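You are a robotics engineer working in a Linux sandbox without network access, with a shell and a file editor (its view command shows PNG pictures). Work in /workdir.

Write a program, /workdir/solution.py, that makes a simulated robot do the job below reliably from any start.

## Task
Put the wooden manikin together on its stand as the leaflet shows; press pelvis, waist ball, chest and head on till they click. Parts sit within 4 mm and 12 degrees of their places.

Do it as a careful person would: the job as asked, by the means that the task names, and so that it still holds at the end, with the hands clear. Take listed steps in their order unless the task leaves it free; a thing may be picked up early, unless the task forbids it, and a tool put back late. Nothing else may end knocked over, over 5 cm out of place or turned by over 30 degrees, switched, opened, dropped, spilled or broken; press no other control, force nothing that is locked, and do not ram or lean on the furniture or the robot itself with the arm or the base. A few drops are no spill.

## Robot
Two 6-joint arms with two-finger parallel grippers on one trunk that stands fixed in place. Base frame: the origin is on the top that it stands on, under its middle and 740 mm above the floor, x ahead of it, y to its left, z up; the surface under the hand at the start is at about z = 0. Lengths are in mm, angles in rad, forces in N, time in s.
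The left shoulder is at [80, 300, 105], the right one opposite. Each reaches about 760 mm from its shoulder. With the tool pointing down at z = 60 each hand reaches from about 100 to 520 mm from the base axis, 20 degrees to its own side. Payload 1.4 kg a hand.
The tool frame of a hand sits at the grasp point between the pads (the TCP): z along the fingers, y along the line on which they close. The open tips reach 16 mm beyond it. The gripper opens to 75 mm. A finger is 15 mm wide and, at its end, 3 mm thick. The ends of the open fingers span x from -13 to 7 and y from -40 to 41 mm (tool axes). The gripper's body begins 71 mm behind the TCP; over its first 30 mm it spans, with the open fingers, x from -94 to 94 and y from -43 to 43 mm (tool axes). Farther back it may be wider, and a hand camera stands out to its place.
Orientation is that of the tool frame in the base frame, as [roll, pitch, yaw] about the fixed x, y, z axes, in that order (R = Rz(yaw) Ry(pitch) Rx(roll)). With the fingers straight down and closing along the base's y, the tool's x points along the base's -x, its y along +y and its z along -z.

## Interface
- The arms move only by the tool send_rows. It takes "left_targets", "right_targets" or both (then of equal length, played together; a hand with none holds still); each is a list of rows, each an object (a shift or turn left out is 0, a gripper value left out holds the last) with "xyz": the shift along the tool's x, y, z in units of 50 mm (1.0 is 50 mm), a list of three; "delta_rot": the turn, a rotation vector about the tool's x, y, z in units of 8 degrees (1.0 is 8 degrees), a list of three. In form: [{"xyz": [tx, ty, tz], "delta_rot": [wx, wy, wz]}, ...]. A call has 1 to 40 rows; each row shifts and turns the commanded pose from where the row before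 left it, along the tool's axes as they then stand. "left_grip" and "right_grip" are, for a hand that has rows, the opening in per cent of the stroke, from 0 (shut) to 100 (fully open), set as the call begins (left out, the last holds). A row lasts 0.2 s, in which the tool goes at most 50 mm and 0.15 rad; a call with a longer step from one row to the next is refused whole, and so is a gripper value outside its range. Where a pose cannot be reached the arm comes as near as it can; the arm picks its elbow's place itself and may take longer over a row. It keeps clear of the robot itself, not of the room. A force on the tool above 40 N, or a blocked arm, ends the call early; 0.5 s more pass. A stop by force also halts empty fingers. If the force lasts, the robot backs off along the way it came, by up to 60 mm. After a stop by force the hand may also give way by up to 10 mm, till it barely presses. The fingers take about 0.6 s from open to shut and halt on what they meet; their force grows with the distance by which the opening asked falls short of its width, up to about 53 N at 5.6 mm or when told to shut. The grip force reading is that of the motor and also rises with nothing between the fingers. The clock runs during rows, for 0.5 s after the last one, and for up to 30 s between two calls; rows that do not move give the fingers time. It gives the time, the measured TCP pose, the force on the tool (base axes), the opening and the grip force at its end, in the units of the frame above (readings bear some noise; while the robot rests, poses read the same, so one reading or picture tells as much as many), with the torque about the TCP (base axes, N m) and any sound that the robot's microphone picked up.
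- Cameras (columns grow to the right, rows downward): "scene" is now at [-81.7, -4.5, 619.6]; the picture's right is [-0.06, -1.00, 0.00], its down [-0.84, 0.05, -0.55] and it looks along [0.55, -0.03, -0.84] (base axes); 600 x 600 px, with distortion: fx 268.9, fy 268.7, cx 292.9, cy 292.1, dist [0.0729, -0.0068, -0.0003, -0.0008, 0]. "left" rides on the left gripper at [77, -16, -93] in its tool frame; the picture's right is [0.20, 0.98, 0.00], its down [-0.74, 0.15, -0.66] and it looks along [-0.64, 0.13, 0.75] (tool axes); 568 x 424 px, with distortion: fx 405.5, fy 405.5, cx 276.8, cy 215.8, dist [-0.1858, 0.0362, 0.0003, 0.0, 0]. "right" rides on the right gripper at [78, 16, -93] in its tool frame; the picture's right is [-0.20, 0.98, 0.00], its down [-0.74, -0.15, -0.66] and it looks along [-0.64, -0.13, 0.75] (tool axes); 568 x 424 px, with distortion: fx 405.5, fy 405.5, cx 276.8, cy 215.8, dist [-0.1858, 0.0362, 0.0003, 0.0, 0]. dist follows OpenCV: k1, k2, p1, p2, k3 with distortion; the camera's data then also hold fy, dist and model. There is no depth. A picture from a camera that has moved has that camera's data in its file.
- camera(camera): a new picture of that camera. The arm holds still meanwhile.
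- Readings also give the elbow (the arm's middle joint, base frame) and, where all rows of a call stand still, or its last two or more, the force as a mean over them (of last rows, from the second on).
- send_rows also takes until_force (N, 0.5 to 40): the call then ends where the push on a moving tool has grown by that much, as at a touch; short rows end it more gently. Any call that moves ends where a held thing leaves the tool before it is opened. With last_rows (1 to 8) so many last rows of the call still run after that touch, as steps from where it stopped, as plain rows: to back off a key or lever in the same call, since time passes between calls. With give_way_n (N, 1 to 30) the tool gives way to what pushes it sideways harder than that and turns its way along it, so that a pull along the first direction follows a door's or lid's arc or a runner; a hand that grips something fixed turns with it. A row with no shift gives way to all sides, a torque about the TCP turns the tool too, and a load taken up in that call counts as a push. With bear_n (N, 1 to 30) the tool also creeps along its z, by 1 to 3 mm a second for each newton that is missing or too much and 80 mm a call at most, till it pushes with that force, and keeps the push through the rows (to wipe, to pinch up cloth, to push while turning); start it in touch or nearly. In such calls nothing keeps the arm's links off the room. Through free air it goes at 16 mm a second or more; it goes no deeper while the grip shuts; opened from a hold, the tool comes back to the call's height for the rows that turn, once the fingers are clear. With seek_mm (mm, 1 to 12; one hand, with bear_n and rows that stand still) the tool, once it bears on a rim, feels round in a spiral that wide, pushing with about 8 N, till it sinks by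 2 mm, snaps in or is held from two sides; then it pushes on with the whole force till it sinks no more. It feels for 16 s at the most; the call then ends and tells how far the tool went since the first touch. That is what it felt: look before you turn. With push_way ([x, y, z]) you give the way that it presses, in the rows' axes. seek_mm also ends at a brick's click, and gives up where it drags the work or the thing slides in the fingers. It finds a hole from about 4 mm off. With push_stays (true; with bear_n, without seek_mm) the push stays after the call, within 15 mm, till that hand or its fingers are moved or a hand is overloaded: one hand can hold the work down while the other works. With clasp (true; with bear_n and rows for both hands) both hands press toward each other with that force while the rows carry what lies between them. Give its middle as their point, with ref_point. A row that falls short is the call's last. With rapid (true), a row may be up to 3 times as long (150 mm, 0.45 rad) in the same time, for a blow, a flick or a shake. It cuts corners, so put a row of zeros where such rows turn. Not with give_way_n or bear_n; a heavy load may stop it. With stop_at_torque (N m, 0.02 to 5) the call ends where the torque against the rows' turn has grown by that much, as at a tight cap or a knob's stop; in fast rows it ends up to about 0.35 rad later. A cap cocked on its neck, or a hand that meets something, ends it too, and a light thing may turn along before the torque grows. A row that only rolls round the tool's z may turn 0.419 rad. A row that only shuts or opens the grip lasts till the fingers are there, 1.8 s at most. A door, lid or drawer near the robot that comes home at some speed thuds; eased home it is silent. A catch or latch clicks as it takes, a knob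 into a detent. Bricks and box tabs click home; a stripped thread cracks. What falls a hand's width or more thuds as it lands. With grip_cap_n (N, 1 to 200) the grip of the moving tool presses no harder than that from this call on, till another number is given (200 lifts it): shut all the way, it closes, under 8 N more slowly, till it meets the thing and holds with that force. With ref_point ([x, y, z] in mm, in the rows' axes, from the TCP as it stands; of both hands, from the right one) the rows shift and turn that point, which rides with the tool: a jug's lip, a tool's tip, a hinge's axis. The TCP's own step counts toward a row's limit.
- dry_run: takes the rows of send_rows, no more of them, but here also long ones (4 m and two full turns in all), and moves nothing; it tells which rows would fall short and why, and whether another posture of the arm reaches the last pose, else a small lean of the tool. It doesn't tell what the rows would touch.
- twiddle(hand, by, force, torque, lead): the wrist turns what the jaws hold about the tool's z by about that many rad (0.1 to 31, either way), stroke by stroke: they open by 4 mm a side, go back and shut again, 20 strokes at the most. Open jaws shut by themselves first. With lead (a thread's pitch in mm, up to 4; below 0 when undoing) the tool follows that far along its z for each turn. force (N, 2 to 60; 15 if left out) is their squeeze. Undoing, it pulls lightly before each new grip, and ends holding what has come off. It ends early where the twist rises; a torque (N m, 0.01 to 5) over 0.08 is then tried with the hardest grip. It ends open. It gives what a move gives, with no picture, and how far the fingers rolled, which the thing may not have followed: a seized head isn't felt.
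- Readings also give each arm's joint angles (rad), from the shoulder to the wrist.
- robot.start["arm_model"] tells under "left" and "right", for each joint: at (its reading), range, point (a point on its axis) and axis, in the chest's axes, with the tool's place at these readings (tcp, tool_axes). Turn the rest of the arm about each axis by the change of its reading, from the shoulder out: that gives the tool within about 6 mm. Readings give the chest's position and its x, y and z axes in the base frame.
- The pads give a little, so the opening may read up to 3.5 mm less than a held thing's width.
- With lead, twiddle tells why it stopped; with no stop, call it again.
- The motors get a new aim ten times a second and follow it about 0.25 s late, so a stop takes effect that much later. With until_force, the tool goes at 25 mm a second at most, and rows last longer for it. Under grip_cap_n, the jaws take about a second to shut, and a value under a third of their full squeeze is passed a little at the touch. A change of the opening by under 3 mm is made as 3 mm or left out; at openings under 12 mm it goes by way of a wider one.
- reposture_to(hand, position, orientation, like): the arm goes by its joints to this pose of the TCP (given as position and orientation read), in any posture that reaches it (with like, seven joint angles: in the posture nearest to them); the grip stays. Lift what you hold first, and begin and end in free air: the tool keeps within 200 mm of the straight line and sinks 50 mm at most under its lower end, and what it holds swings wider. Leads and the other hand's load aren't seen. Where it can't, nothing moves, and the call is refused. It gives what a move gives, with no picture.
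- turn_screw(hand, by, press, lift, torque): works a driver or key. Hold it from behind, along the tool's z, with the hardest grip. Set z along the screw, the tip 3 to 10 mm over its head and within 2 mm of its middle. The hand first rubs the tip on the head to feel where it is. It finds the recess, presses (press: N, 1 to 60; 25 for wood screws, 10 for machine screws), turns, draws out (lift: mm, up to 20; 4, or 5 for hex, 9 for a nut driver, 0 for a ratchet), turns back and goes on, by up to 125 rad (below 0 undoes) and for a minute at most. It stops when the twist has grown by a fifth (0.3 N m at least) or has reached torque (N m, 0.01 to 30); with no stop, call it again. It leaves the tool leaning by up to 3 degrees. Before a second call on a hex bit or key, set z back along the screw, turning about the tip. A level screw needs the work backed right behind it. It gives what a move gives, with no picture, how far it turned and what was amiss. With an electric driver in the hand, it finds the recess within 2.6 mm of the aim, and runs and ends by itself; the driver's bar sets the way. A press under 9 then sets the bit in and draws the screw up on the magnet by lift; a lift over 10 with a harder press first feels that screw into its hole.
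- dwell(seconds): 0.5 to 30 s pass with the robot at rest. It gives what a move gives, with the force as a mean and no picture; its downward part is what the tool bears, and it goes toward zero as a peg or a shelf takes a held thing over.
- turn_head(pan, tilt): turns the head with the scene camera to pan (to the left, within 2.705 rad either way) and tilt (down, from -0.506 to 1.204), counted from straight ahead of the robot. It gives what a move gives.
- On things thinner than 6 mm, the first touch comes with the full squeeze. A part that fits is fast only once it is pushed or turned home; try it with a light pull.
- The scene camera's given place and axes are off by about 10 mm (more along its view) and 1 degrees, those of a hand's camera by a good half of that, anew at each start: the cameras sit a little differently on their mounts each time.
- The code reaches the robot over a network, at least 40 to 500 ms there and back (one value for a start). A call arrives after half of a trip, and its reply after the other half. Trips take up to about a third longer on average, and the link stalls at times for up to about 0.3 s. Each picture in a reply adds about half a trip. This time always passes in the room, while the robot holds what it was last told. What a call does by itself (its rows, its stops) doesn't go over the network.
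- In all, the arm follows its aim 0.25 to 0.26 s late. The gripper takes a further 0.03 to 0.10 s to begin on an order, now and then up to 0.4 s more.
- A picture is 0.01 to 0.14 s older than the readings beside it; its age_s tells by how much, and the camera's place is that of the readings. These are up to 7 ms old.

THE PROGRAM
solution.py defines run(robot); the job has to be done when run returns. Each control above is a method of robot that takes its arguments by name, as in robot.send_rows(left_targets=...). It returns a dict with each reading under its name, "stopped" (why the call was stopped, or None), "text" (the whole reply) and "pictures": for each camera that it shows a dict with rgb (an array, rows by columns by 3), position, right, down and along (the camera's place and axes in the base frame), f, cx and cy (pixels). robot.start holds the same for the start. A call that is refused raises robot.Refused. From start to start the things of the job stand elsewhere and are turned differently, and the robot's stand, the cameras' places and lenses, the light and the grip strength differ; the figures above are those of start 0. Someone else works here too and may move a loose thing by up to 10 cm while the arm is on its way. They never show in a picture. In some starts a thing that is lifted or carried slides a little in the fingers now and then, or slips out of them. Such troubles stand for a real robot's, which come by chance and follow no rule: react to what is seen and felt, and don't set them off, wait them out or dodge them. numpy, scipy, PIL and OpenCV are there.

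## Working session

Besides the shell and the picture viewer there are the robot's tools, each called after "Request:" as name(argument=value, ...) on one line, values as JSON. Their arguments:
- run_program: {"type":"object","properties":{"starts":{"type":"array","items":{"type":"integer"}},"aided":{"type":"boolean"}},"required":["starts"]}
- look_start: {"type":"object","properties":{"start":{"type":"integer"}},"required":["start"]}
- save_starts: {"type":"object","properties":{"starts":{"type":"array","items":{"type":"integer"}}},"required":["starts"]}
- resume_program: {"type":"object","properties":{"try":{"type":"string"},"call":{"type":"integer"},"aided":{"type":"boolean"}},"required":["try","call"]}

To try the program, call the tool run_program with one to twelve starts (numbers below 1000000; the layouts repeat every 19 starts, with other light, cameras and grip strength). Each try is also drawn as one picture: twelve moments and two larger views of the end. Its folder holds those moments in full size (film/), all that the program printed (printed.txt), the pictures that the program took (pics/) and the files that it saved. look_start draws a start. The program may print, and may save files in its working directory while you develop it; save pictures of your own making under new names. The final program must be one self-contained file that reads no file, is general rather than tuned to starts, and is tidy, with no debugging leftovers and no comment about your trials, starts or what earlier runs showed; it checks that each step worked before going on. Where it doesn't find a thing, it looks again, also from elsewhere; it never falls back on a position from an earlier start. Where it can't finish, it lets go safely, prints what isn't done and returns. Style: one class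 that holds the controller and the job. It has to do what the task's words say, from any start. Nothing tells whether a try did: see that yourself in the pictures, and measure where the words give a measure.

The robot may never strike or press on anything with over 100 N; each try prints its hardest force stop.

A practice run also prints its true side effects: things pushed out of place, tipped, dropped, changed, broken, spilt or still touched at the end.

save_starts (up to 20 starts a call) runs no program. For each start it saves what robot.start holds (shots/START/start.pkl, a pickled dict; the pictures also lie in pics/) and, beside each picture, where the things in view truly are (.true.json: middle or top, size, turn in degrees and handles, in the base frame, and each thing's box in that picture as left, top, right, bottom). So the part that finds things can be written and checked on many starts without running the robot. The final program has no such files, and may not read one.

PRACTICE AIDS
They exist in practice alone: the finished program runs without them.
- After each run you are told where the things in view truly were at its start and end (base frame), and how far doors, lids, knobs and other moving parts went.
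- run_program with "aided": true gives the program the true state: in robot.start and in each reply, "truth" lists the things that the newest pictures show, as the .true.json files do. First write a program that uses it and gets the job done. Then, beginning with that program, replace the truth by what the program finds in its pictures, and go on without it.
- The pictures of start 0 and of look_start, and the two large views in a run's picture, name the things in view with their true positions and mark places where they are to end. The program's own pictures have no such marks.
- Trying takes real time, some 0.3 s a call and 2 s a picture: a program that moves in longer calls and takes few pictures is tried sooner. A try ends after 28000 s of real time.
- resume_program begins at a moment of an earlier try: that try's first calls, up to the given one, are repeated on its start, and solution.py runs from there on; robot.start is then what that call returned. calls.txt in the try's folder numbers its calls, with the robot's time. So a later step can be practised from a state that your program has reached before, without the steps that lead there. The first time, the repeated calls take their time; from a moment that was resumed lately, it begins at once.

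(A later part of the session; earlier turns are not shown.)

```bash
cd /workdir/dev; cat src/30_pictures.py src/40_edges.py src/50_core.py
```

```text
# ---------------------------------------------------------------- pictures

# Every picture is redrawn as this camera without distortion would have taken it.
FOCAL, WIDTH, HEIGHT = 420.0, 720, 540
CENTRE = np.array([WIDTH, HEIGHT]) / 2


def straighten(picture):
    """The picture without distortion, and which of its pixels are filled."""
    lens = np.array([[picture["f"], 0, picture["cx"]], [0, picture["fy"], picture["cy"]], [0, 0, 1]])
    ideal = np.array([[FOCAL, 0, CENTRE[0]], [0, FOCAL, CENTRE[1]], [0, 0, 1]])
    across, down = cv2.initUndistortRectifyMap(lens, np.asarray(picture["dist"], float), None, ideal,
                                               (WIDTH, HEIGHT), cv2.CV_32FC1)
    rgb = np.ascontiguousarray(picture["rgb"], np.uint8)
    filled = (across > 2) & (down > 2) & (across < rgb.shape[1] - 3) & (down < rgb.shape[0] - 3)
    return cv2.remap(rgb, across, down, cv2.INTER_CUBIC, borderMode=cv2.BORDER_REPLICATE), filled


def project(camera, points):
    """The pixels and depths of points."""
    local = (points - camera[:3, 3]) @ camera[:3, :3]
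    return local[..., :2] / np.maximum(local[..., 2:], 1) * FOCAL + CENTRE, local[..., 2]


def pixel_change(camera, points):
    """How the pixels of points change as the points shift."""
    local = ((points - camera[..., :3, 3])[:, None] @ camera[..., :3, :3])[:, 0]
    depth = np.maximum(local[:, 2], 20)[:, None, None]
    slope = np.concatenate([np.broadcast_to(np.eye(2), (len(local), 2, 2)), -local[:, :2, None] / depth], 2)
    return FOCAL / depth * slope @ np.swapaxes(camera[..., :3, :3], -1, -2)


def look_up(image, pixels):
    """An image's values at some pixels; zero outside it."""
    pixels = np.clip(pixels, -9, 9999).astype(np.float32)
    flat = pixels.reshape(-1, 2)
    rows = np.resize(flat, (len(flat) // 1000 + 1, 1000, 2))
    values = cv2.remap(image, rows, None, cv2.INTER_LINEAR)
    return values.reshape((-1,) + image.shape[2:])[:len(flat)].reshape(pixels.shape[:-1] + image.shape[2:])


def feature_tracks(views):
    """Spots that several views share, as view numbers, spot numbers and pixels."""
    sift, found = cv2.SIFT_create(nfeatures=2000, contrastThreshold=0.012), []
    for view in views:
        keys, looks = sift.detectAndCompute(cv2.cvtColor(view.rgb, cv2.COLOR_RGB2GRAY), view.filled.astype(np.uint8))
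        small = [i for i, key in enumerate(keys) if key.size < 12]
        looks = looks[small] if small else np.zeros((0, 128), np.float32)
        found.append((np.array([keys[i].pt for i in small]) - 0.25, np.sqrt(looks / (looks.sum(1, keepdims=True) + 1))))
    starts = np.cumsum([0] + [len(pixels) for pixels, _ in found])
    pairs = [np.zeros((2, 0), int)]
    for i, j in combinations(range(len(views)), 2):
        if views[i].pose[:3, 2] @ views[j].pose[:3, 2] < 0.6 or min(len(found[i][0]), len(found[j][0])) < 20:
            continue
        likeness = found[i][1] @ found[j][1].T
        best, (second, first) = likeness.argmax(1), np.partition(likeness, -2, axis=1)[:, -2:].T
        mutual = likeness.argmax(0)[best] == np.arange(len(best))
        on_fingers = np.abs(found[i][0] - found[j][0][best]).max(1) < 3
        mine = np.nonzero((1 - first < 0.5 * (1 - second)) & mutual & ~on_fingers)[0]
        if len(mine) < 15:
            continue
        agreed = cv2.findEssentialMat(found[i][0][mine], found[j][0][best[mine]], FOCAL, tuple(CENTRE),
                                      cv2.RANSAC, 0.999, 1.0)[1]
        if agreed is not None and np.count_nonzero(agreed) >= 15:
            mine = mine[agreed.ravel() > 0]
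            pairs.append(np.array([starts[i] + mine, starts[j] + best[mine]]))
    pairs = np.concatenate(pairs, axis=1)
    graph = sparse.coo_matrix((np.ones(pairs.shape[1]), tuple(pairs)), shape=(starts[-1],) * 2)
    spot = connected_components(graph, directed=False)[1]
    seen_in = np.repeat(np.arange(len(views)), np.diff(starts))
    count = np.bincount(spot)
    once_each = np.bincount(np.unique(np.c_[spot, seen_in], axis=0)[:, 0]) == count
    keep = ((count >= 3) & once_each)[spot]
    pixels = np.concatenate([pixels.reshape(-1, 2) for pixels, _ in found])
    return Record(view=seen_in[keep], spot=np.unique(spot[keep], return_inverse=True)[1], pixels=pixels[keep])


def triangulate(cameras, tracks):
    rays = unit((cameras[tracks.view, :3, :3] @ np.c_[(tracks.pixels - CENTRE) / FOCAL,
                                                      np.ones(len(tracks.view))][..., None])[..., 0])
    across = np.eye(3) - rays[:, :, None] * rays[:, None, :]
    count = tracks.spot.max() + 1
    left, right = np.zeros((count, 3, 3)), np.zeros((count, 3, 1))
    np.add.at(left, tracks.spot, across)
    np.add.at(right, tracks.spot, across @ cameras[tracks.view, :3, 3:])
    return np.linalg.solve(left + 1e-6 * np.eye(3), right)[..., 0]


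def track_equations(cameras, tracks, tolerance):
    """The normal equations that shared spots give for nudges of the cameras, and the spots' median miss."""
    camera, places = cameras[tracks.view], triangulate(cameras, tracks)
    for _ in range(3):
        lever = places[tracks.spot] - camera[:, :3, 3]
        local = (lever[:, None] @ camera[:, :3, :3])[:, 0]
        miss = local[:, :2] / np.maximum(local[:, 2:], 20) * FOCAL + CENTRE - tracks.pixels
        weight = (local[:, 2] > 50) / np.sqrt(1 + (miss ** 2).sum(1) / tolerance ** 2) / max(0.4, tolerance / 3)
        by_place = pixel_change(camera, places[tracks.spot]) * weight[:, None, None]
        weighed = (miss * weight[:, None])[..., None]
        firmness, pull = np.zeros((len(places), 3, 3)), np.zeros((len(places), 3, 1))
        np.add.at(firmness, tracks.spot, by_place.transpose(0, 2, 1) @ by_place)
        np.add.at(pull, tracks.spot, by_place.transpose(0, 2, 1) @ weighed)
        looseness = np.linalg.inv(firmness + 1e-6 * np.eye(3))
        places = places - (looseness @ pull)[..., 0]
    rows = np.arange(len(miss) + 1)
    by_camera = sparse.bsr_matrix((np.concatenate([-by_place, by_place @ cross_matrix(lever)], 2), tracks.view, rows),
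                                  shape=(2 * len(miss), 6 * len(cameras))).tocsr()
    shared = by_camera.T @ sparse.bsr_matrix((by_place, tracks.spot, rows), shape=(2 * len(miss), 3 * len(places)))
    eased = shared @ sparse.bsr_matrix((looseness, np.arange(len(places)), np.arange(len(places) + 1)))
    return ((by_camera.T @ by_camera - eased @ shared.T).toarray(), by_camera.T @ weighed.ravel() - eased @ pull.ravel(),
            np.median(np.linalg.norm(miss, axis=1)))


# ---------------------------------------------------------------- outlines

EDGE_SPACING = 4.0
TONE_MIX = np.array([[0.3, 0.5, 0.2], [1.3, -1.3, 0], [0.55, 0.55, -1.1]], np.float32)


def outline(camera, piece, spacing=EDGE_SPACING):
    """Points on a solid's outline and its outward normals in the picture. The camera is in the solid's frame."""
    pixels, depth = project(camera, piece.points)
    if depth.min() < 15 or (pixels.max(0) < 0).any() or (pixels.min(0) > (WIDTH, HEIGHT)).any():
        return np.zeros((0, 3)), np.zeros((0, 2))
    ring = cv2.convexHull(pixels.astype(np.float32), returnPoints=False)[:, 0]
    following = np.roll(ring, -1)
    sides = pixels[following] - pixels[ring]
    lengths = np.linalg.norm(sides, axis=1)
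    ends = np.cumsum(lengths)
    places = np.arange(spacing / 2, ends[-1], spacing)
    k = np.searchsorted(ends, places)
    share = ((ends[k] - places) / lengths[k])[:, None]
    points = piece.points[ring[k]] * share + piece.points[following[k]] * (1 - share)
    return points, sides[k, ::-1] * (1, -1) / lengths[k, None]


def hidden_by(piece, eye, points, margin):
    """Which points a solid, grown by a margin, hides from the eye. All is in the solid's frame."""
    ways = points - eye
    along = np.clip(ways @ (piece.middle - eye) / (ways ** 2).sum(1), 0, 1)
    hidden = np.linalg.norm(eye + along[:, None] * ways - piece.middle, axis=1) < piece.radius + margin
    if hidden.any():
        rates = ways[hidden] @ piece.planes[:, :3].T + 1e-12
        crossing = (margin - piece.planes @ np.r_[eye, 1]) / rates
        hidden[hidden] = np.where(rates < 0, crossing, 0).max(1) < np.where(rates > 0, crossing, 1).min(1).clip(max=1)
    return hidden


def hand_screens(hand, tool, gap, palm=PALM[:1]):
    """A hand as rows of (solid, pose, margin, owner), for what it hides."""
    fingers = [(piece, tool @ np.diag([1, side, 1, 1]) @ shift((0, gap / 2, 0)), 1.2, None)
               for side in (1, -1) for piece in FINGER]
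    return fingers + [(piece, tool @ np.diag([1, -SIDE[hand], 1, 1]), 3.0, None) for piece in palm]


def visible_edges(view, thing, screens, spacing=EDGE_SPACING):
    """The points of a thing's outline that the view shows, in the thing's frame."""
    camera = inverse(thing.pose) @ view.pose
    pieces = thing.kind.pieces
    outlines = [outline(camera, piece, spacing) for piece in pieces]
    points, normals = (np.concatenate(parts) for parts in zip(*outlines))
    piece_of = np.repeat(np.arange(len(pieces)), [len(part) for part, _ in outlines])
    world = carry(thing.pose, points)
    seen = look_up(view.usable, project(view.pose, world)[0]) > 0.99 if len(points) else np.zeros(0, bool)
    if seen.any():
        for k, piece in enumerate(pieces):
            others = seen & (piece_of != k)
            seen[others] = ~hidden_by(piece, camera[:3, 3], points[others], 0.0)
        eye, middle = view.pose[:3, 3], carry(thing.pose, thing.kind.middle)
        along = np.clip((screens.middles - eye) @ (middle - eye) / np.sum((middle - eye) ** 2), 0, 1)
        aside = np.linalg.norm(eye + along[:, None] * (middle - eye) - screens.middles, axis=1)
        for k in np.nonzero(aside < screens.radii + thing.kind.radius)[0]:
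            piece, back, margin, owner = screens.rows[k]
            if owner is not thing:
                seen[seen] = ~hidden_by(piece, carry(back, eye), carry(back, world[seen]), margin)
    points, normals, piece_of = points[seen], normals[seen], piece_of[seen]
    inner = np.zeros(len(points), bool)
    for k, piece in enumerate(pieces):
        if piece.stuff == "wood":
            inner[piece_of != k] |= hidden_by(piece, camera[:3, 3], 2 * points[piece_of != k] - camera[:3, 3], 0.3)
    wooden = thing.kind.wooden[piece_of]
    keep = ~(inner & wooden)
    return Record(points=points[keep], normals=normals[keep], piece=piece_of[keep], wooden=wooden[keep])


def gather_screens(rows):
    return Record(rows=[(piece, inverse(pose), margin, owner) for piece, pose, margin, owner in rows],
                  middles=np.array([carry(pose, piece.middle) for piece, pose, _, _ in rows]),
                  radii=np.array([piece.radius + margin for piece, _, margin, _ in rows]))


def match_edges(view, pixels, normals, wooden, reach):
    """How far along each normal the picture's edge lies, and how sure that is, from 0 to 1."""
    steps = np.arange(-np.ceil(2 * reach) - 4, np.ceil(2 * reach) + 5)
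    lines = pixels[:, None] + steps[:, None] * normals[:, None]
    aside = normals[:, None, ::-1] * (1.3, -1.3)
    tones = sum(look_up(view.tones, lines + k * aside) for k in (-1, 0, 1)) / 3
    slope = np.linalg.norm(tones[:, 2:, :3] - tones[:, :-2, :3], axis=2)
    strength = slope / (tones[:, 1:-1, 0] + 25)
    inside, outside = tones[:, :-6, 3], tones[:, 6:, 3]
    fitting = np.where(wooden[:, None], (0.1 + inside) * (1.1 - 0.7 * outside * (outside > inside - 0.2)), 1.0)
    peak = (slope[:, 2:-2] >= slope[:, 1:-3]) & (slope[:, 2:-2] >= slope[:, 3:-1])
    sureness = peak * fitting * strength[:, 2:-2] ** 2 / (strength[:, 2:-2] ** 2 + 0.13 ** 2)
    best = (sureness * np.exp(-0.5 * (steps[3:-3] / (reach + 0.5)) ** 2)).argmax(1)
    rows = np.arange(len(best))
    before, at, after = (slope[rows, best + k] for k in (1, 2, 3))
    between = 0.5 * (before - after) / np.minimum(before - 2 * at + after, -1e-6)
    return steps[3:-3][best] + np.clip(between, -0.5, 0.5), sureness[rows, best].clip(max=1)


def measure_edges(view, thing, edge, reach):
    """Matches an outline's points. Gives how their misses change with nudges of the thing and of the view."""
    world = carry(thing.pose, edge.points)
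    edge.miss, edge.sure = match_edges(view, project(view.pose, world)[0], edge.normals, edge.wooden, reach)
    way = (edge.normals[:, None] @ pixel_change(view.pose, world))[:, 0]
    return np.c_[way, np.cross(world - thing.pose[:3, 3], way), -way, -np.cross(world - view.pose[:3, 3], way)]


# ---------------------------------------------------------------- colours and volumes

VOXEL = 3.0
# Planes that bound the wood's colour in (log red/green, log green/blue, log brightness).
WOOD_BOUNDS = np.array([[-3, 63, 6, -10.2], [-70, 94, 4.6, -6.1], [40, 18, 1.4, -2.4], [-55, 26, -0.8, 9.6]], np.float32)


def white_of(views):
    """The tint of the palest things that a camera has seen."""
    colours = np.concatenate([view.rgb[::6, ::6][view.filled[::6, ::6]] for view in views]).astype(np.float32) + 1
    colours = colours[colours.max(1) < 245]
    colours = colours[colours.min(1) >= np.percentile(colours.min(1), 88)]
    return np.median(colours / colours.mean(1, keepdims=True), 0)


def soft_step(value):
    return 0.5 + 0.5 * np.tanh(value / 2)


def woodiness(rgb):
    """From 0 to 1, how much each pixel looks like the manikin's wood."""
    red, green, blue = np.moveaxis(np.log(cv2.GaussianBlur(rgb, (0, 0), 1.0) + 4), -1, 0)
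    colour = np.dstack([red - green, green - blue, green - 4.7])
    return soft_step(colour @ WOOD_BOUNDS[:, :3].T + WOOD_BOUNDS[:, 3]).prod(2)


def darkness(view):
    """From 0 to 1, how much each pixel looks like the stand's dark grey."""
    light, red, yellow = np.moveaxis(cv2.GaussianBlur(view.tones[..., :3], (0, 0), 2), -1, 0)
    return soft_step((0.1 - np.hypot(red, yellow.clip(min=0)) / (light + 10)) / 0.02) * soft_step((130 - light) / 10)


def make_grid(xs, ys, zs):
    return np.stack(np.meshgrid(xs, ys, zs, indexing="ij"), -1).astype(np.float32)


def covered_by(camera, placed, grow):
    """The pixels that some (solid, pose) cover, and those within some pixels of them."""
    covered = np.zeros((HEIGHT, WIDTH), np.uint8)
    for piece, pose in placed:
        pixels, depth = project(camera, carry(pose, piece.points))
        if depth.min() > 5:
            cv2.fillConvexPoly(covered, cv2.convexHull(pixels.round().astype(np.int32)), 1)
    return cv2.dilate(covered, np.ones((2 * grow + 1,) * 2))


def mean_in_views(views, maps, masks, grid):
    """For each point, the mean of some maps over the views that show it; zero if fewer than two do."""
    points = grid.reshape(-1, 3)
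    sums, alive = np.zeros((len(points), 2), np.float32), np.arange(len(points))
    for view, values, mask in zip(views, maps, masks):
        if len(alive):
            pixels, depth = project(view.pose.astype(np.float32), points[alive])
            sums[alive] += look_up(cv2.merge([values * mask, mask]), pixels) * (depth > 30)[:, None]
            alive = alive[sums[alive, 1] - 4 * sums[alive, 0] < 2.5]
    return (sums[:, 0] / (sums[:, 1] + 0.3) * (sums[:, 1] > 1.5)).reshape(grid.shape[:-1])


def wood_volume(views, masks, grid):
    return mean_in_views(views, [view.tones[..., 3] for view in views], masks, grid) ** 2


def nearest_views(views, point, count):
    """The nearest views that show a point."""
    shown = [(project(view.pose, point), view) for view in views]
    shown = [(depth, view) for (pixel, depth), view in shown if depth > 30 and look_up(view.open, pixel) > 0.5]
    return [view for _, view in sorted(shown, key=lambda row: row[0])[:count]]


# ---------------------------------------------------------------- the controller and the job

ROW_SHIFT, ROW_TURN, MOST_ROWS = 50.0, np.radians(8), 40
JOINT_LEVERS = np.array([450.0, 450.0, 400.0, 270.0, 220.0, 140.0])
PARK = np.radians([-25, -35, 115, 45, 90, 0])
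SURVEY = {"left": np.radians([[13, -34, 106, 80, 106, -76], [52, 18, 74, 75, 131, -106], [64, 21, 63, 80, 120, -55],
                              [42, 33, 40, 70, 108, 10], [45, 6, 77, 68, 49, 56], [38, 4, 87, 78, 36, 65],
                              [36, -6, 88, 63, 48, 86], [51, 7, 86, 46, 31, 75], [25, -30, 109, 80, 76, 103],
                              [11, -9, 85, 80, 31, 80], [-12, -4, 88, 78, 34, 89], [23, -1, 123, -29, 41, 82]]),
          "right": np.radians([[4, -22, 116, 77, 32, 63], [-3, -31, 107, 65, 30, 92], [-4, -31, 107, 75, 62, 75],
                               [43, -18, 91, 78, 88, 104], [44, 5, 89, 62, 50, 87], [19, 16, 77, 61, 39, 101],
                               [37, -7, 124, -19, 115, 82], [53, 5, 77, 80, 110, -58], [34, 23, 52, 76, 95, -46],
                               [-4, -18, 105, 65, 102, -105], [11, -27, 107, 80, 103, -106],
                               [5, -40, 119, 80, 117, -100], [42, -2, 118, -6, 142, -78]])}
UNSEEN_HEIGHT = 190.0
MAST = np.array([(0, 0, z, 45) for z in range(0, 640, 40)], float)
TRAVEL_MARGIN = 8.0
FOUND = 0.48
VIEW_SPREAD = np.array([0.25] * 3 + [0.0008] * 3)


class ManikinBuilder:
    def __init__(self, robot):
        self.robot = robot
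        self.reading = robot.start
        self.chance = np.random.default_rng(0)
        self.arms = {hand: Record(errors=np.zeros(ERROR_COUNT), play=np.zeros(6), trim=np.zeros(6),
                                  aim=self.read_pose(hand), mount=None, held=None, grasp=None) for hand in HANDS}
        self.things = []
        self.stand = None
        self.furniture = MAST

    # ------------------------------------------------------------ readings

    def read_pose(self, hand):
        rotation = Rotation.from_euler("xyz", self.reading[hand + "_orientation"]).as_matrix()
        return make_pose(rotation, self.reading[hand + "_position"])

    def joints(self, hand):
        return solve_joints(hand, self.read_pose(hand))

    def gap(self, hand):
        return float(self.reading[hand + "_finger_gap"])

    def links(self, hand, joints, play=0.0):
        return true_links(hand, joints, play, self.arms[hand].errors)

    def tool(self, hand):
        """Where the tool truly is."""
        return self.links(hand, self.joints(hand), self.arms[hand].play)[-1]

    def joints_for(self, hand, pose):
        """The joint readings at which the tool truly has a pose, or each of several."""
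        errors = self.arms[hand].errors
        angles = solve_joints(hand, inverse(foot_error(hand, errors)) @ pose)
        return angles - errors[6:12] - sag(hand, angles)

    # ------------------------------------------------------------ moving

    def send(self, hand, aims, rest=0, **options):
        """Takes the commanded pose through some poses. Gives why that ended early, or None."""
        arm = self.arms[hand]
        aims = list(aims)
        aims += [aims[-1] if aims else arm.aim] * rest
        for first in range(0, len(aims), MOST_ROWS):
            batch = aims[first:first + MOST_ROWS]
            steps = [inverse(a) @ b for a, b in zip([arm.aim] + batch, batch)]
            rows = [{"xyz": (step[:3, 3] / ROW_SHIFT).tolist(),
                     "delta_rot": (turn_vector(step[:3, :3]) / ROW_TURN).tolist()} for step in steps]
            before = self.joints(hand)
            self.reading = self.robot.send_rows(**{hand + "_targets": rows}, **options)
            change = self.joints(hand) - before
            arm.play = np.clip(arm.play + np.nan_to_num(change) / 0.003, -1, 1)
            arm.aim = batch[-1]
            stopped = self.reading["stopped"] or ("out of reach" if "out of reach" in self.reading["text"] else None)
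            self.log_move(hand, len(rows), options)  #D
            if stopped:
                arm.aim, arm.trim = self.read_pose(hand), np.zeros(6)
                return stopped
        return None

    def follow(self, hand, path, step=28.0, **options):
        """Goes along straight lines between joint readings."""
        arm = self.arms[hand]
        arm.trim = np.zeros(6)
        last, aims = solve_joints(hand, arm.aim), []
        for joints in path:
            fine = link_poses(hand, np.linspace(last, joints, 21))[-1]
            rates = [(np.linalg.norm(way[:3]) / step, np.linalg.norm(way[3:]) / (step * 0.0045))
                     for way in map(deviation, fine[1:], fine[:-1])]
            aims += list(link_poses(hand, np.linspace(last, joints, int(20 * np.max(rates)) + 2)[1:])[-1])
            last = joints
        stopped = self.send(hand, aims, **options)
        if not stopped and len(aims) > 3:
            lately = self.joints(hand) - solve_joints(hand, aims[-3])
            arm.play = np.where(np.abs(lately) > 0.012, np.sign(lately), arm.play)
        return stopped

    def travel(self, hand, joints, **options):
        """Goes to some joint readings round all that is known to be in the way. True if it got there."""
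        path = self.find_path(hand, self.joints(hand), joints)
        return path is not None and not self.follow(hand, path, **options)

    # ------------------------------------------------------------ keeping clear

    def obstacles(self, hand, without=()):
        """All that an arm must keep clear of, as rows of (x, y, z, radius)."""
        balls = [self.furniture]
        for thing in self.things:
            if thing.pose is not None and not any(thing is other for other in (self.arms[hand].held, *without)):
                balls.append(np.pad(carry(thing.pose, thing.kind.skin), ((0, 0), (0, 1)), constant_values=0.5))
        return np.concatenate(balls)

    def other_arm(self, hand, joints=None):
        """The other arm as rows of (x, y, z, radius)."""
        other = OTHER[hand]
        links = self.links(other, self.joints(other) if joints is None else joints)
        middles, radii = arm_balls(links)
        fingers, palm = hand_corners(other, self.gap(other))
        return np.r_[np.c_[middles, radii + 15], [np.r_[arm_foot(other) - UP * 30, 90]],
                     np.pad(carry(links[-1], np.r_[fingers, palm]), ((0, 0), (0, 1)), constant_values=30)]

    def floor(self, points, grow=4.0):
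        """The height of what things rest on under each point, with the board taken as somewhat larger."""
        if self.stand is None:
            return np.full(points.shape[:-1], UNSEEN_HEIGHT)
        off_board = np.abs(points[..., :2] - self.board) - BOARD_HALF
        return np.where(off_board.max(-1) < grow, BOARD_TOP, 0.0)

    def clearance(self, hand, joints, balls, gap, load=None):
        """For each row of joint readings, how far arm, hand and load (tool frame points) are from everything."""
        links = self.links(hand, joints)
        rotation, position = links[-1][:, :3, :3], links[-1][:, :3, 3]

        def placed(points):
            return points @ rotation.transpose(0, 2, 1) + position[:, None]

        fingers, palm = map(placed, hand_corners(hand, gap))
        room = np.minimum((fingers[..., 2] - self.floor(fingers)).min(1), (palm[..., 2] - self.floor(palm)).min(1) - 5)
        outward = (inverse(links[0]) @ links[4])[:, 0, 3]
        room = np.minimum(np.minimum(room, outward - 50), 40)
        middles, radii = arm_balls(links)
        coarse = balls[np.unique(np.round(balls[:, :3] / 16), axis=0, return_index=True)[1]]
        for middle, radius in zip(middles.transpose(1, 0, 2), radii):
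            room = np.minimum(room, (cdist(middle, coarse[:, :3]) - coarse[:, 3]).min(1) - radius - 8)
        poses, near = np.nonzero(cdist(placed(HAND_MIDDLE[None])[:, 0], balls[:, :3]) < HAND_RADIUS + 15 + balls[:, 3])
        local = np.einsum("nji,nj->ni", rotation[poses], balls[near, :3] - position[poses])
        np.minimum.at(room, poses, hand_distance(hand, local, gap) - balls[near, 3])
        if load is not None:
            points = placed(load)
            distance, nearest = cKDTree(balls[:, :3]).query(points)
            room = np.minimum(room, np.minimum(distance - balls[nearest, 3], points[..., 2] - self.floor(points)).min(1))
        return room

    def load(self, hand):
        arm = self.arms[hand]
        return None if arm.held is None else carry(arm.grasp, arm.held.kind.rough_skin)

    def find_path(self, hand, start, goal):
        """A list of joint readings that leads clear of everything to the goal, or None."""
        balls = np.r_[self.obstacles(hand), self.other_arm(hand)]
        gap, load = self.gap(hand), self.load(hand)
        ends = np.array([start, goal])
        margins = self.clearance(hand, ends, balls, gap, load) - 1

        def span(a, b):
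            return np.linalg.norm((a - b) * JOINT_LEVERS, axis=-1)

        def is_free(a, b):
            line = np.linspace(a, b, int(span(a, b) / 9) + 2)
            needed = np.minimum(TRAVEL_MARGIN, (margins + 0.1 * span(line[:, None], ends)).min(1))
            return all((self.clearance(hand, line[k::4], balls, gap, load) >= needed[k::4]).all()
                       for k in range(min(4, len(line))))

        if is_free(start, goal):
            return [goal]
        trees = [[(start, None)], [(goal, None)]]
        for attempt in range(400):
            mine, theirs = trees[attempt % 2], trees[1 - attempt % 2]
            sample = ends[attempt % 2] + (goal - start) * self.chance.uniform(-0.3, 0.3) * (attempt > 5)
            sample[1] -= self.chance.uniform(0.1, 0.6)
            sample = np.clip(sample + self.chance.normal(0, min(0.01 * attempt, 0.5), 6), JOINT_LOW + 0.12, JOINT_HIGH - 0.12)
            parent = min(mine, key=lambda node: span(node[0], sample))
            if not is_free(parent[0], sample):
                continue
            mine.append((sample, parent))
            for link in sorted(theirs, key=lambda node: span(node[0], sample))[:2]:
                if is_free(sample, link[0]):
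                    halves = [[], []]
                    for half, node in zip(halves, (mine[-1], link)):
                        while node:
                            half.append(node[0])
                            node = node[1]
                    return (halves[attempt % 2][::-1] + halves[1 - attempt % 2])[1:]
        return None
```

```bash
cd /workdir/dev; cat src/60_seeing.py off.py t5.py devhooks.py build.py fake2.py exp/survey.py; ls /workdir /workdir/tmp | head -80; ls /workdir/runs
```

```text
    # ------------------------------------------------------------ seeing

    def shoot(self, hand):
        """A new view from a hand's camera."""
        view = self.make_view(hand, self.robot.camera(camera=hand)["pictures"][hand])
        if self.arms[hand].mount is not None:
            view.pose = self.expected_camera(view)[0]
            self.develop(view)
        return view

    def make_view(self, hand, picture):
        rgb, filled = straighten(picture)
        axes = Rotation.from_matrix(np.array([picture[way] for way in ("right", "down", "along")]).T).as_matrix()
        given, other = make_pose(axes, picture["position"]), OTHER[hand]
        return Record(hand=hand, rgb=rgb, filled=filled, given=given, pose=given, play=self.arms[hand].play,
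                      read_tool=self.read_pose(hand), gap=self.gap(hand),
                      other_hand=hand_screens(other, self.tool(other), self.gap(other), PALM))

    def develop(self, view):
        """Adds the maps that outlines are looked for in, and marks what the hand itself leaves open."""
        rgb = view.rgb.astype(np.float32) / self.arms[view.hand].white
        view.tones = np.dstack([cv2.GaussianBlur(rgb, (0, 0), 0.7) @ TONE_MIX.T, woodiness(rgb)])
        view.usable = cv2.erode(view.filled.astype(np.float32), np.ones((7, 7)))
        own_hand = hand_screens(view.hand, inverse(self.mount(view.hand)), view.gap)
        view.open = view.usable * (1 - covered_by(np.eye(4), [row[:2] for row in own_hand], 4))

    def mount(self, hand):
        """Where the camera truly is in the tool's frame."""
        arm = self.arms[hand]
        return arm.mount @ make_pose(turn(arm.errors[3:6]), arm.errors[:3])

    def expected_camera(self, view):
        arm = self.arms[view.hand]
        joints = solve_joints(view.hand, view.given @ inverse(arm.mount))
        return true_camera(view.hand, joints, view.play, arm.errors, arm.mount)

    def screens(self, view):
        """All that may hide something in a view."""
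        rows = hand_screens(view.hand, view.pose @ inverse(self.mount(view.hand)), view.gap) + view.other_hand
        return gather_screens(rows + [(piece, thing.pose, 0.7, thing) for thing in self.things
                                      if thing.pose is not None for piece in thing.kind.pieces])

    def camera_equations(self, views, spread, tracks, tolerance):
        """What the joint readings say about the views' poses. With tracks, the arms' errors are found anew."""
        size = 6 * len(views)
        if spread is None:
            return np.eye(size) * 1e9, np.zeros(size)
        expected = [self.expected_camera(view) for view in views]
        off = np.concatenate([deviation(view.pose, pose) for view, (pose, _) in zip(views, expected)])
        if tracks is None:
            weight = np.tile(spread, len(views)) ** -2.0
            return np.diag(weight), -weight * off
        change = np.concatenate([np.kron([view.hand == hand for hand in HANDS], by_errors)
                                 for view, (_, by_errors) in zip(views, expected)])
        off += change @ np.concatenate([self.arms[hand].errors for hand in HANDS])
        gain = np.tile(ERROR_SPREAD, 2)[:, None] ** 2 * change.T
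        weight = np.linalg.inv(np.diag(np.tile(spread, len(views)) ** 2) + change @ gain)
        for hand, errors in zip(HANDS, (gain @ weight @ off).reshape(2, -1)):
            self.arms[hand].errors = errors
        firmness, pull, miss = track_equations(np.array([view.pose for view in views]), tracks, tolerance)
        self.last_cal = miss, off @ weight @ off / size  #D
        return firmness + weight, -pull - weight @ off

    def fit(self, views, things, reaches, spread=None, tracks=None):
        """Moves things, and given a spread also the views, till their outlines lie on the pictures' edges.

        There is a round for each reach (in pixels). Afterwards a thing's support tells what share of its
        outline was found. Gives the covariance of the things' and the views' poses.
        """
        first = 6 * len(things)
        size = first + 6 * len(views)
        screens, edges = [self.screens(view) for view in views if things], {}
        for number, reach in enumerate(reaches):
            terms = []
            for (i, view), (j, thing) in product(enumerate(views), enumerate(things)):
                if number == 0 or reach != reaches[number - 1] and (i, j) in edges:
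                    edges[i, j] = visible_edges(view, thing, screens[i], max(EDGE_SPACING, reach))
                    if len(edges[i, j].points) < 4:
                        del edges[i, j]
                if (i, j) in edges:
                    terms.append((np.r_[6 * j:6 * j + 6, first + 6 * i:first + 6 * i + 6],
                                  measure_edges(view, thing, edges[i, j], reach), edges[i, j]))
            known, drawn = np.zeros((size, size)), np.zeros(size)
            known[first:, first:], drawn[first:] = self.camera_equations(views, spread, tracks, 0.6 * reach)
            for j, thing in enumerate(things):
                known[6 * j:6 * j + 6, 6 * j:6 * j + 6] = thing.firmness
                drawn[6 * j:6 * j + 6] = -thing.firmness @ deviation(thing.pose, thing.prior)
            step = np.zeros(size)
            for _ in range(3):
                firmness, pull = known.copy(), drawn.copy()
                for place, change, edge in terms:
                    left = (edge.miss - change @ step[place]) / (0.7 * reach)
                    weight = edge.sure / (1 + left ** 2) ** 2 / max(0.8, 0.6 * reach) ** 2
                    firmness[np.ix_(place, place)] += change.T * weight @ change
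                    pull[place] += change.T @ (weight * edge.miss)
                step = np.linalg.solve(firmness, pull)
            for moving, part in zip([*things, *views], step.reshape(-1, 6)):
                moving.pose = nudge(moving.pose, part)
        for j, thing in enumerate(things):
            mine = [edge for (_, k), edge in edges.items() if k == j]
            thing.seen = sum(len(edge.miss) for edge in mine)
            found = sum((edge.sure * np.exp(-0.5 * (edge.miss / 1.2) ** 2)).sum() for edge in mine)
            thing.support = found / (thing.seen + 10)
        self.last_edges = edges  #D
        return np.linalg.inv(firmness)

    # ------------------------------------------------------------ finding the kit

    def survey(self):
        """Views of the table and the leaflet from high above, with each hand in turn."""
        views = []
        for hand in HANDS:
            for joints in SURVEY[hand]:
                if self.travel(hand, joints, rest=3):
                    views.append(self.shoot(hand))
            self.travel(hand, PARK)
        return views

    def calibrate(self, views):
        """Finds the errors of both arms and cameras from the spots that the views share. Gives those spots."""
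        for hand, arm in self.arms.items():
            mine = [view for view in views if view.hand == hand]
            mounts = np.array([inverse(view.read_tool) @ view.given for view in mine])
            arm.mount = make_pose(Rotation.from_matrix(mounts[:, :3, :3]).mean().as_matrix(), mounts[:, :3, 3].mean(0))
            arm.white = white_of(mine)
        tracks = feature_tracks(views)
        self.fit(views, [], [100] * 3 + [30] * 2 + [12] * 2 + [5] * 2 + [2.5] * 2 + [1.5] * 3, VIEW_SPREAD, tracks)
        for view in views:
            self.develop(view)
        log('calib',len(tracks.view),self.last_cal)  #D
        return tracks

    def find_kit(self, views, tracks):
        """Finds the posts with the hanging arms and the stand, and levels the calibration by them."""
        xs, ys, masks = np.arange(150, 600, 4.0), np.arange(-520, 440, 4.0), [view.open for view in views]
        columns = wood_volume(views, masks, make_grid(xs, ys, np.arange(30, 135, 10.0))).mean(2)
        best = 0.0
        for yaw in np.arange(-0.3, 0.31, 0.02):
            offsets = np.outer([229, -229, 256, -256], about(2, yaw)[:2, 1]) / 4
            both = sum(np.sqrt(ndimage.shift(columns, -offset, order=1) + 0.01) for offset in offsets)
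            if both.max() > best:
                i, j = np.unravel_index(both.argmax(), both.shape)
                best, between = both.max(), make_pose(about(2, yaw), (xs[i], ys[j], BOARD_TOP))
        posts = [make_thing(POST, between @ make_pose(about(2, half), (0, y, 0))) for y, half in ((229, 0), (-229, np.pi))]
        hanging = [make_thing(ARM, post.pose @ shift(UP * POST.height)) for post in posts]
        xs, ys = (np.arange(-160, 160, 4.0) + place for place in carry(between, (-90, 0, 0))[:2])
        dark = mean_in_views(views, map(darkness, views), masks, make_grid(xs, ys, [BOARD_TOP + STAND.height]))[..., 0]
        disc = np.hypot(*np.mgrid[-18:19, -18:19]) * 4
        i, j = np.unravel_index(ndimage.correlate(dark, (disc < 58) - 1.0 * ((disc > 62) & (disc < 72))).argmax(), dark.shape)
        stand = make_thing(STAND, make_pose(between[:3, :3], (xs[i], ys[j], BOARD_TOP)))
        self.things = [stand, *posts, *hanging]
        for thing in self.things:
            expect(thing, (10, 10, 0.03, 0.05))
        self.fit(views, self.things, [12, 12, 8, 8, 5, 3, 2])
        log('kit',[(t.kind.name,t.pose[:3,3],round(t.support,2)) for t in self.things])  #D
        for thing in (stand, *posts):
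            upright = make_pose(about(2, np.arctan2(*thing.pose[1::-1, 0])), np.r_[thing.pose[:2, 3], BOARD_TOP])
            thing.prior, thing.firmness = upright, np.diag(np.array([20, 20, 0.1, 0.001, 0.001, 0.1]) ** -2.0)
        for thing in hanging:
            expect(thing, (20, 20, 0.1, 0.1))
        self.fit(views, self.things, [4, 3, 3, 2, 1.5, 1.5], VIEW_SPREAD, tracks)
        log('kit',self.last_cal,[(t.kind.name,t.pose[:3,3],round(t.support,2)) for t in self.things])  #D
        for hand in HANDS: log(self.arms[hand].errors*np.r_[1,1,1,[57.3]*9,1,1,1,57.3,57.3])  #D
        self.stand, self.posts, self.hanging = stand, posts, hanging
        self.board = (posts[0].pose[:2, 3] + posts[1].pose[:2, 3]) / 2 + (35, -5)

    def find_loose(self, views, kinds, low, high):
        """Finds things of the given kinds that rest between two corners on the table.

        Gives them, and the places of the wood that could not be made out.
        """
        grid = make_grid(*(np.arange(a, b, VOXEL) for a, b in zip((*low, 1), (*high, 90))))
        behind_leaflet = (np.abs(grid[..., 1] - self.board[1]) < LEAFLET_HALF) & \
            (grid[..., 0] - self.board[0] > LEAFLET_FOOT + LEAFLET_LEAN * grid[..., 2] - 12)
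        alive = (grid[..., 2] > self.floor(grid) + 2) & ~behind_leaflet
        volume, masks = np.zeros(alive.shape, np.float32), [view.open for view in views]
        kinds, found, unclear, explained = list(kinds), [], [], [thing for thing in self.things if thing.pose is not None]
        untried = np.ones(alive.shape[:2])
        for _ in range(len(kinds) + 10):
            if explained or not volume.any():
                placed = [(piece, thing.pose) for thing in explained for piece in thing.kind.pieces if piece.stuff != "black"]
                masks = [mask * (1 - covered_by(view.pose, placed, 3)) for view, mask in zip(views, masks)]
                volume[alive] = wood_volume(views, masks, grid[alive])
                alive, explained = volume > 0.1, []
            mass = ndimage.gaussian_filter(np.maximum(volume - 0.4, 0).sum(2), 2) * untried
            if not kinds or mass.max() < 0.3:
                break
            spot = grid[np.unravel_index(mass.argmax(), mass.shape)][0]
            best = self.best_fit(nearest_views(views, spot + UP * 20, 7), self.guess_poses(volume, grid[0, 0, 0], spot, kinds))
            log('  blob',spot[:2],float(mass.max()),best.kind.name,float(best.support),best.seen)  #D
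            if best.support > FOUND:
                del kinds[[kind is best.kind for kind in kinds].index(True)]
                self.things.append(best)
                found.append(best)
                explained.append(best)
            else:
                untried *= np.linalg.norm(grid[:, :, 0] - spot, axis=-1) > 20
                unclear.append(spot)
        return found, unclear

    def best_fit(self, views, guesses):
        """Of some things that are guessed to rest at about the same place, the one that fits best."""
        def evidence(thing):
            points = carry(thing.pose, thing.kind.rough_skin)
            sunk, afloat = -(points[:, 2] - self.floor(points, -4)).min(), (points[:, 2] - self.floor(points)).min()
            thing.support -= 0.05 * max(sunk - 2, afloat - 4, 0)
            return (thing.support - 0.35) * np.sqrt(thing.seen)

        for thing in guesses:
            self.fit(views, [expect(thing, (5, 2, 0.1, 0.3))], [8, 5, 3])
        guesses = sorted(guesses, key=evidence)[-4:]
        for thing in guesses:
            self.fit(views, [expect(thing, (5, 3, 0.2, 0.3))], [5, 3, 2, 1.5])
        return max(guesses, key=evidence)

    def guess_poses(self, volume, origin, spot, kinds):
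        """Things in the resting poses near a spot that best fill a volume of wood."""
        places = spot + np.c_[np.mgrid[-7:8, -7:8].reshape(2, -1).T * VOXEL, np.zeros(225)]
        places[:, 2] = self.floor(places, 0)
        guesses = []
        for kind in {kind.name: kind for kind in kinds}.values():
            core = kind.core[::len(kind.core) // 120 + 1]
            for rest in kind.rests:
                upright = rest[2, 2] > 0.99
                count = 1 if upright and kind.symmetry == 0 else 24
                scored = []
                for yaw in np.arange(count // 2 if upright and kind.symmetry == 2 else count) * 2 * np.pi / count:
                    rotation = about(2, yaw) @ rest
                    offset = -np.r_[(core @ rotation.T)[:, :2].mean(0), (kind.points @ rotation[2]).min()]
                    cells = (places[:, None] + core @ rotation.T + offset - origin) / VOXEL
                    filling = ndimage.map_coordinates(volume, cells.transpose(2, 0, 1), order=0).mean(1)
                    scored.append((filling.max(), yaw, make_pose(rotation, places[filling.argmax()] + offset)))
                scored.sort(key=lambda row: -row[0])
                turned = [row for row in scored if np.cos(row[1] - scored[0][1]) < 0.3]
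                guesses += [((filling - 0.3) * len(kind.core) ** 0.3, make_thing(kind, pose))
                            for filling, _, pose in scored[:1] + turned[:1]]
        return [thing for _, thing in sorted(guesses, key=lambda row: -row[0])[:12]]
"""offline helpers"""
import sys,pickle,json,glob,time
sys.path.insert(0,'/workdir/dev')
import sol
from sol import *
class Still:
    def __init__(s,n): s.start=pickle.load(open(f'/workdir/shots/{n%19}/start.pkl','rb'))
def raw_survey(n):
    return pickle.load(open(glob.glob(f'/workdir/runs/*_start{n}/survey.pkl')[0],'rb'))['views']
def truth(n):
    out={}
    for f in sorted(glob.glob(f'/workdir/shots/{n%19}/pics/*.true.json')):
        for t in json.load(open(f))['things']:
            if 'manikin' in t['name']: out[(t['name'],tuple(t['centre']))]=t
    return list(out.values())
def sheet(ims,cols,name='a',sc=1):
    ims=[cv2.resize(i,None,fx=sc,fy=sc,interpolation=cv2.INTER_AREA if sc<1 else cv2.INTER_CUBIC) if sc!=1 else i for i in ims]
    H=max(i.shape[0] for i in ims);W=max(i.shape[1] for i in ims)
    M=np.zeros(((len(ims)+cols-1)//cols*H,cols*W,3),np.uint8)
    for k,i in enumerate(ims): M[k//cols*H:k//cols*H+i.shape[0],k%cols*W:k%cols*W+i.shape[1]]=i if i.ndim==3 else i[...,None]
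    cv2.imwrite(f'/workdir/tmp/{name}.png',M[...,::-1])
def load_views(n):
    b=ManikinBuilder(Still(n)); V=[]
    for r in raw_survey(n):
        p=dict(rgb=r.rgb,f=r.focal[0],fy=r.focal[1],cx=r.centre[0],cy=r.centre[1],dist=r.dist,position=r.given[:3,3],right=r.given[:3,0],down=r.given[:3,1],along=r.given[:3,2])
        b.reading=dict(b.reading); b.reading[r.hand+'_position']=r.read_tool[:3,3]; b.reading[r.hand+'_orientation']=Rotation.from_matrix(r.read_tool[:3,:3]).as_euler('xyz'); b.arms[r.hand].play=r.play
        b.reading[r.hand+'_finger_gap']=r.gap
        V.append(b.make_view(r.hand,p)); V[-1].other_hand=[]
    return b,V
def old_views(run):
    """the 90 picture runs"""
    L=[p for p in pickle.load(open(f'/workdir/runs/{run}/log.pkl','rb')) if p['cam']!='scene']
    b=ManikinBuilder(Still(int(run.split('start')[1]))); V=[]
    for i,p in enumerate(L):
        h=p['cam']; b.reading=p['r']
        k=[0,1,3,4,5,6]
        b.arms[h].play=p['dirn'][h] if 'dirn' in p else np.tanh((np.array(p['r'][h+'_joint angles'])-L[i-1]['r'][h+'_joint angles'])[k]/0.01)
        V.append(b.make_view(h,p)); V[-1].tag=p['tag']; V[-1].other_hand=[]
    return b,V
def crop(view,point,half,size=240,up=None,im=None):
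    uv,z=project(view.pose,np.array([point,np.array(point)+UP*10],float))
    s=half*FOCAL/z[0]/(size/2); d=unit(uv[0]-uv[1])
    A=np.array([[d[1],d[0]],[-d[0],d[1]]])*s
    M=np.c_[A,uv[0]-A@[size/2,size/2]]
    return cv2.warpAffine(view.rgb if im is None else im,M,(size,size),flags=cv2.INTER_CUBIC|cv2.WARP_INVERSE_MAP),M
def overlay(b,view,things,point,half,size=240,match=True):
    im,M=crop(view,point,half,size); Mi=cv2.invertAffineTransform(M); sc=b.screens(view)
    for t in things:
        e=visible_edges(view,t,sc,3)
        if not len(e.points): continue
        uv=project(view.pose,carry(t.pose,e.points))[0]
        for p in uv@Mi[:,:2].T+Mi[:,2]:
            x,y=np.round(p).astype(int)
            if 0<=x<size-1 and 0<=y<size-1: im[y:y+1+(size>300),x:x+1+(size>300)]=(0,255,255)
    return im

def save_state(b,V,name,**k):
    W=[Record(**{a:x for a,x in vars(v).items() if a not in('tones','usable','open')}) for v in V]
    T=[(t.kind.name,t.pose) for t in b.things]
    pickle.dump(dict(arms=b.arms,V=W,T=T,board=getattr(b,'board',None),**k),open(f'/workdir/tmp/{name}.pkl','wb'))
KIND={k.name:k for k in (FOOT,SHIN,THIGH,PELVIS,WAIST,CHEST,HEAD,ARM,STAND,POST)}
def load_state(name,n=0):
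    d=pickle.load(open(f'/workdir/tmp/{name}.pkl','rb')); b=ManikinBuilder(Still(n)); b.arms=d['arms']; b.board=d['board']
    b.things=[make_thing(KIND[k],p) for k,p in d['T']]
    if b.things: b.stand=b.things[0]
    for v in d['V']: b.develop(v)
    return b,d['V'],d
def show_fit(b,V,T,size=200,cols=8,pick=slice(0,2)):
    ims=[]
    for t in T:
        c=middle_of(t); ims+=[overlay(b,v,b.things,c,t.kind.radius*1.1,size) for v in nearest_views(V,c,9)[pick]]
    sheet(ims,cols)
def compare(b,n):
    T=truth(n); A=[t['centre'] for t in T if t['name']=='manikin arm']; sx,sy=np.mean(A,0)[:2]-[90,5]
    T=[t for t in T if t['name'][8:] in KIND and t['name'][8:] not in('arm','stand')]
    F=[t for t in b.things if t.kind.name not in('arm','stand','post')]
    G=make_pose(position=np.r_[b.things[0].pose[:2,3]-[sx,sy],0]); pairs=[]
    for t in T:
        c=[f for f in F if f.kind.name==t['name'][8:] and np.linalg.norm(middle_of(f)-carry(G,t['centre']))<20]
        if c: pairs.append((t,c[0]))
        else: print('   MISSED',t['name'],t['centre'],t['tilt'])
    for f in F:
        if not any(f is p[1] for p in pairs): print('   EXTRA',f.kind.name,middle_of(f),f.support)
    S=np.array([t['centre'] for t,_ in pairs]);D=np.array([middle_of(f) for _,f in pairs]); a=S[:,:2]-S[:,:2].mean(0);d=D[:,:2]-D[:,:2].mean(0)
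    yaw=np.arctan2((a[:,0]*d[:,1]-a[:,1]*d[:,0]).sum(),(a*d).sum()); E=np.c_[d-a@about(2,yaw)[:2,:2].T,D[:,2]-S[:,2]]
    tilt=np.array([np.degrees(np.arccos(f.pose[2,2]))-t['tilt'] for t,f in pairs])
    print(n,len(pairs),'of',len(T),'max err',np.abs(E).max(0),'tilt',tilt.round(0),'support',np.array([f.support for _,f in pairs]))
from off import *
sol._LOG['quiet']=len(sys.argv)>2
for n in map(int,sys.argv[1:]):
    b,V=load_views(n)
    t=time.time(); tr=b.calibrate(V); t1=time.time(); b.find_kit(V,tr); t2=time.time()
    save_state(b,V,f'kit{n}',tracks=tr)
    F,U=b.find_loose(V,LOOSE_KINDS,(40,-540),(620,440)); print(n,round(t1-t),round(t2-t1),round(time.time()-t2),len(F),len(U)); compare(b,n)
    save_state(b,V,f'all{n}',tracks=tr)
show_fit(b,V,b.things)
import pickle as _pk, time as _time, os as _os, sys as _sys
np.set_printoptions(precision=2,suppress=True,linewidth=220)
_LOG={'f':None,'t0':_time.time(),'calls':0,'quiet':False}
def log(*a):
    if _LOG['quiet']: return
    if _LOG['f'] is None: print(*a)
    else: print(f"[{_LOG['calls']} {_time.time()-_LOG['t0']:.0f}s]",*[round(x,2) if isinstance(x,float) else x for x in a],file=_LOG['f'],flush=True)
def _log_move(self,hand,n,options):
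    r=self.reading; d=deviation(self.read_pose(hand),self.arms[hand].aim)
    extra=[l for l in r['text'].split('\n') if l.strip() and not l.startswith(('left_','right_','t:','chest','head pan','left joints','right joints','truth'))]
    log('  mv',hand[0],n,options or '','at',self.tool(hand)[:3,3].round(1),'lag',d[:3].round(1),np.degrees(d[3:]).round(1),'F',r[hand+'_force'],'gap',r[hand+'_finger_gap'],r[hand+'_grip_force'],r['stopped'] or '',extra or '')
ManikinBuilder.log_move=_log_move
class Counting:
    def __init__(s,robot): s._r=robot; s.start=robot.start; s.Refused=robot.Refused; s.truth=robot.start.get('truth')
    def __getattr__(s,n):
        f=getattr(s._r,n)
        def g(*a,**k):
            r=f(*a,**k); _LOG['calls']+=1
            if 'truth' in r and r.get('pictures'): s.truth=r['truth']
            return r
        return g
def begin(robot):
    _LOG['f']=open('log.txt','w'); _LOG['t0']=_time.time()
    return ManikinBuilder(Counting(robot))
"""python3 build.py [exp]  -> /workdir/solution.py (dev build with logging) and dev/sol.py ; python3 build.py final"""
import sys,glob,re
src=''.join(open(f).read() for f in sorted(glob.glob('/workdir/dev/src/*.py')))
arg=sys.argv[1] if len(sys.argv)>1 else ''
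if arg=='final':
    out=''.join(l for l in src.splitlines(True) if not l.rstrip().endswith('#D'))
    open('/workdir/solution.py','w').write(out)
else:
    src+='\n\n'+open('/workdir/dev/devhooks.py').read()
    open('/workdir/dev/sol.py','w').write(src)
    if arg: open('/workdir/solution.py','w').write(src+'\n\n'+(open(f'/workdir/dev/exp/{arg}.py').read()))
import pickle,os,sys,time
sys.path.insert(0,'/workdir')
from solution import *
class Fake:
    class Refused(Exception): pass
    def __init__(s,n):
        s.start=pickle.load(open(f'/workdir/shots/{n}/start.pkl','rb')); s.r=dict(s.start)
        s.M={h:make_pose(Rotation.from_euler('xyz',s.r[h+'_orientation']).as_matrix(),s.r[h+'_position']) for h in HANDS}
    def send_rows(s,**k):
        for h in s.M:
            for r in k.get(h+'_targets',[]):
                assert np.linalg.norm(r['xyz'])<=1 and np.linalg.norm(r['delta_rot'])*np.radians(8)<=0.15
                s.M[h]=s.M[h]@make_pose(turn(np.array(r['delta_rot'])*np.radians(8)),np.array(r['xyz'])*50)
                if joint_room(solve_joints(h,s.M[h]))<0: print('REACH',h,s.M[h][:3,3])
            s.r=dict(s.r); s.r[h+'_position']=list(s.M[h][:3,3]); s.r[h+'_orientation']=list(Rotation.from_matrix(s.M[h][:3,:3]).as_euler('xyz'))
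        return s.r
    def camera(s,camera): return s.start
if __name__=='__main__':
    os.chdir('/workdir/tmp'); run(Fake(int(sys.argv[1])))
def run(robot):
    b=begin(robot); views=b.survey()
    r=robot.camera(camera='scene')
    _pk.dump(dict(views=views,scene=r['pictures']['scene']),open('survey.pkl','wb'))
/workdir:
dev
pics
runs
shots
solution.py
start0
tmp

/workdir/tmp:
a.png
all10.pkl
all15.pkl
all16.pkl
all3.pkl
all7.pkl
all8.pkl
b.png
c.png
cal0.pkl
cal10.pkl
cal15.pkl
cal16.pkl
cal3.pkl
cal6.pkl
cal7.pkl
cal8.pkl
camdata.pkl
fit0.pkl
kit10.pkl
kit15.pkl
kit16.pkl
kit3.pkl
kit7.pkl
kit8.pkl
log.pkl
log.txt
mask_left.png
mask_right.png
mont.py
o1.txt
o2.txt
sh0.pkl
sh10.pkl
sh15.pkl
sh16.pkl
sh3.pkl
sh6.pkl
sh7.pkl
sh8.pkl
survey.pkl
tr0.pkl
tr10.pkl
tr15.pkl
tr16.pkl
tr3.pkl
tr6.pkl
tr7.pkl
tr8.pkl
wood.npz
002_start3
003_start0
004_start0
005_start0
005_start6
006_start0
007_start0
008_start0
009_start0
010_start10
010_start15
010_start16
010_start3
010_start7
010_start8
```

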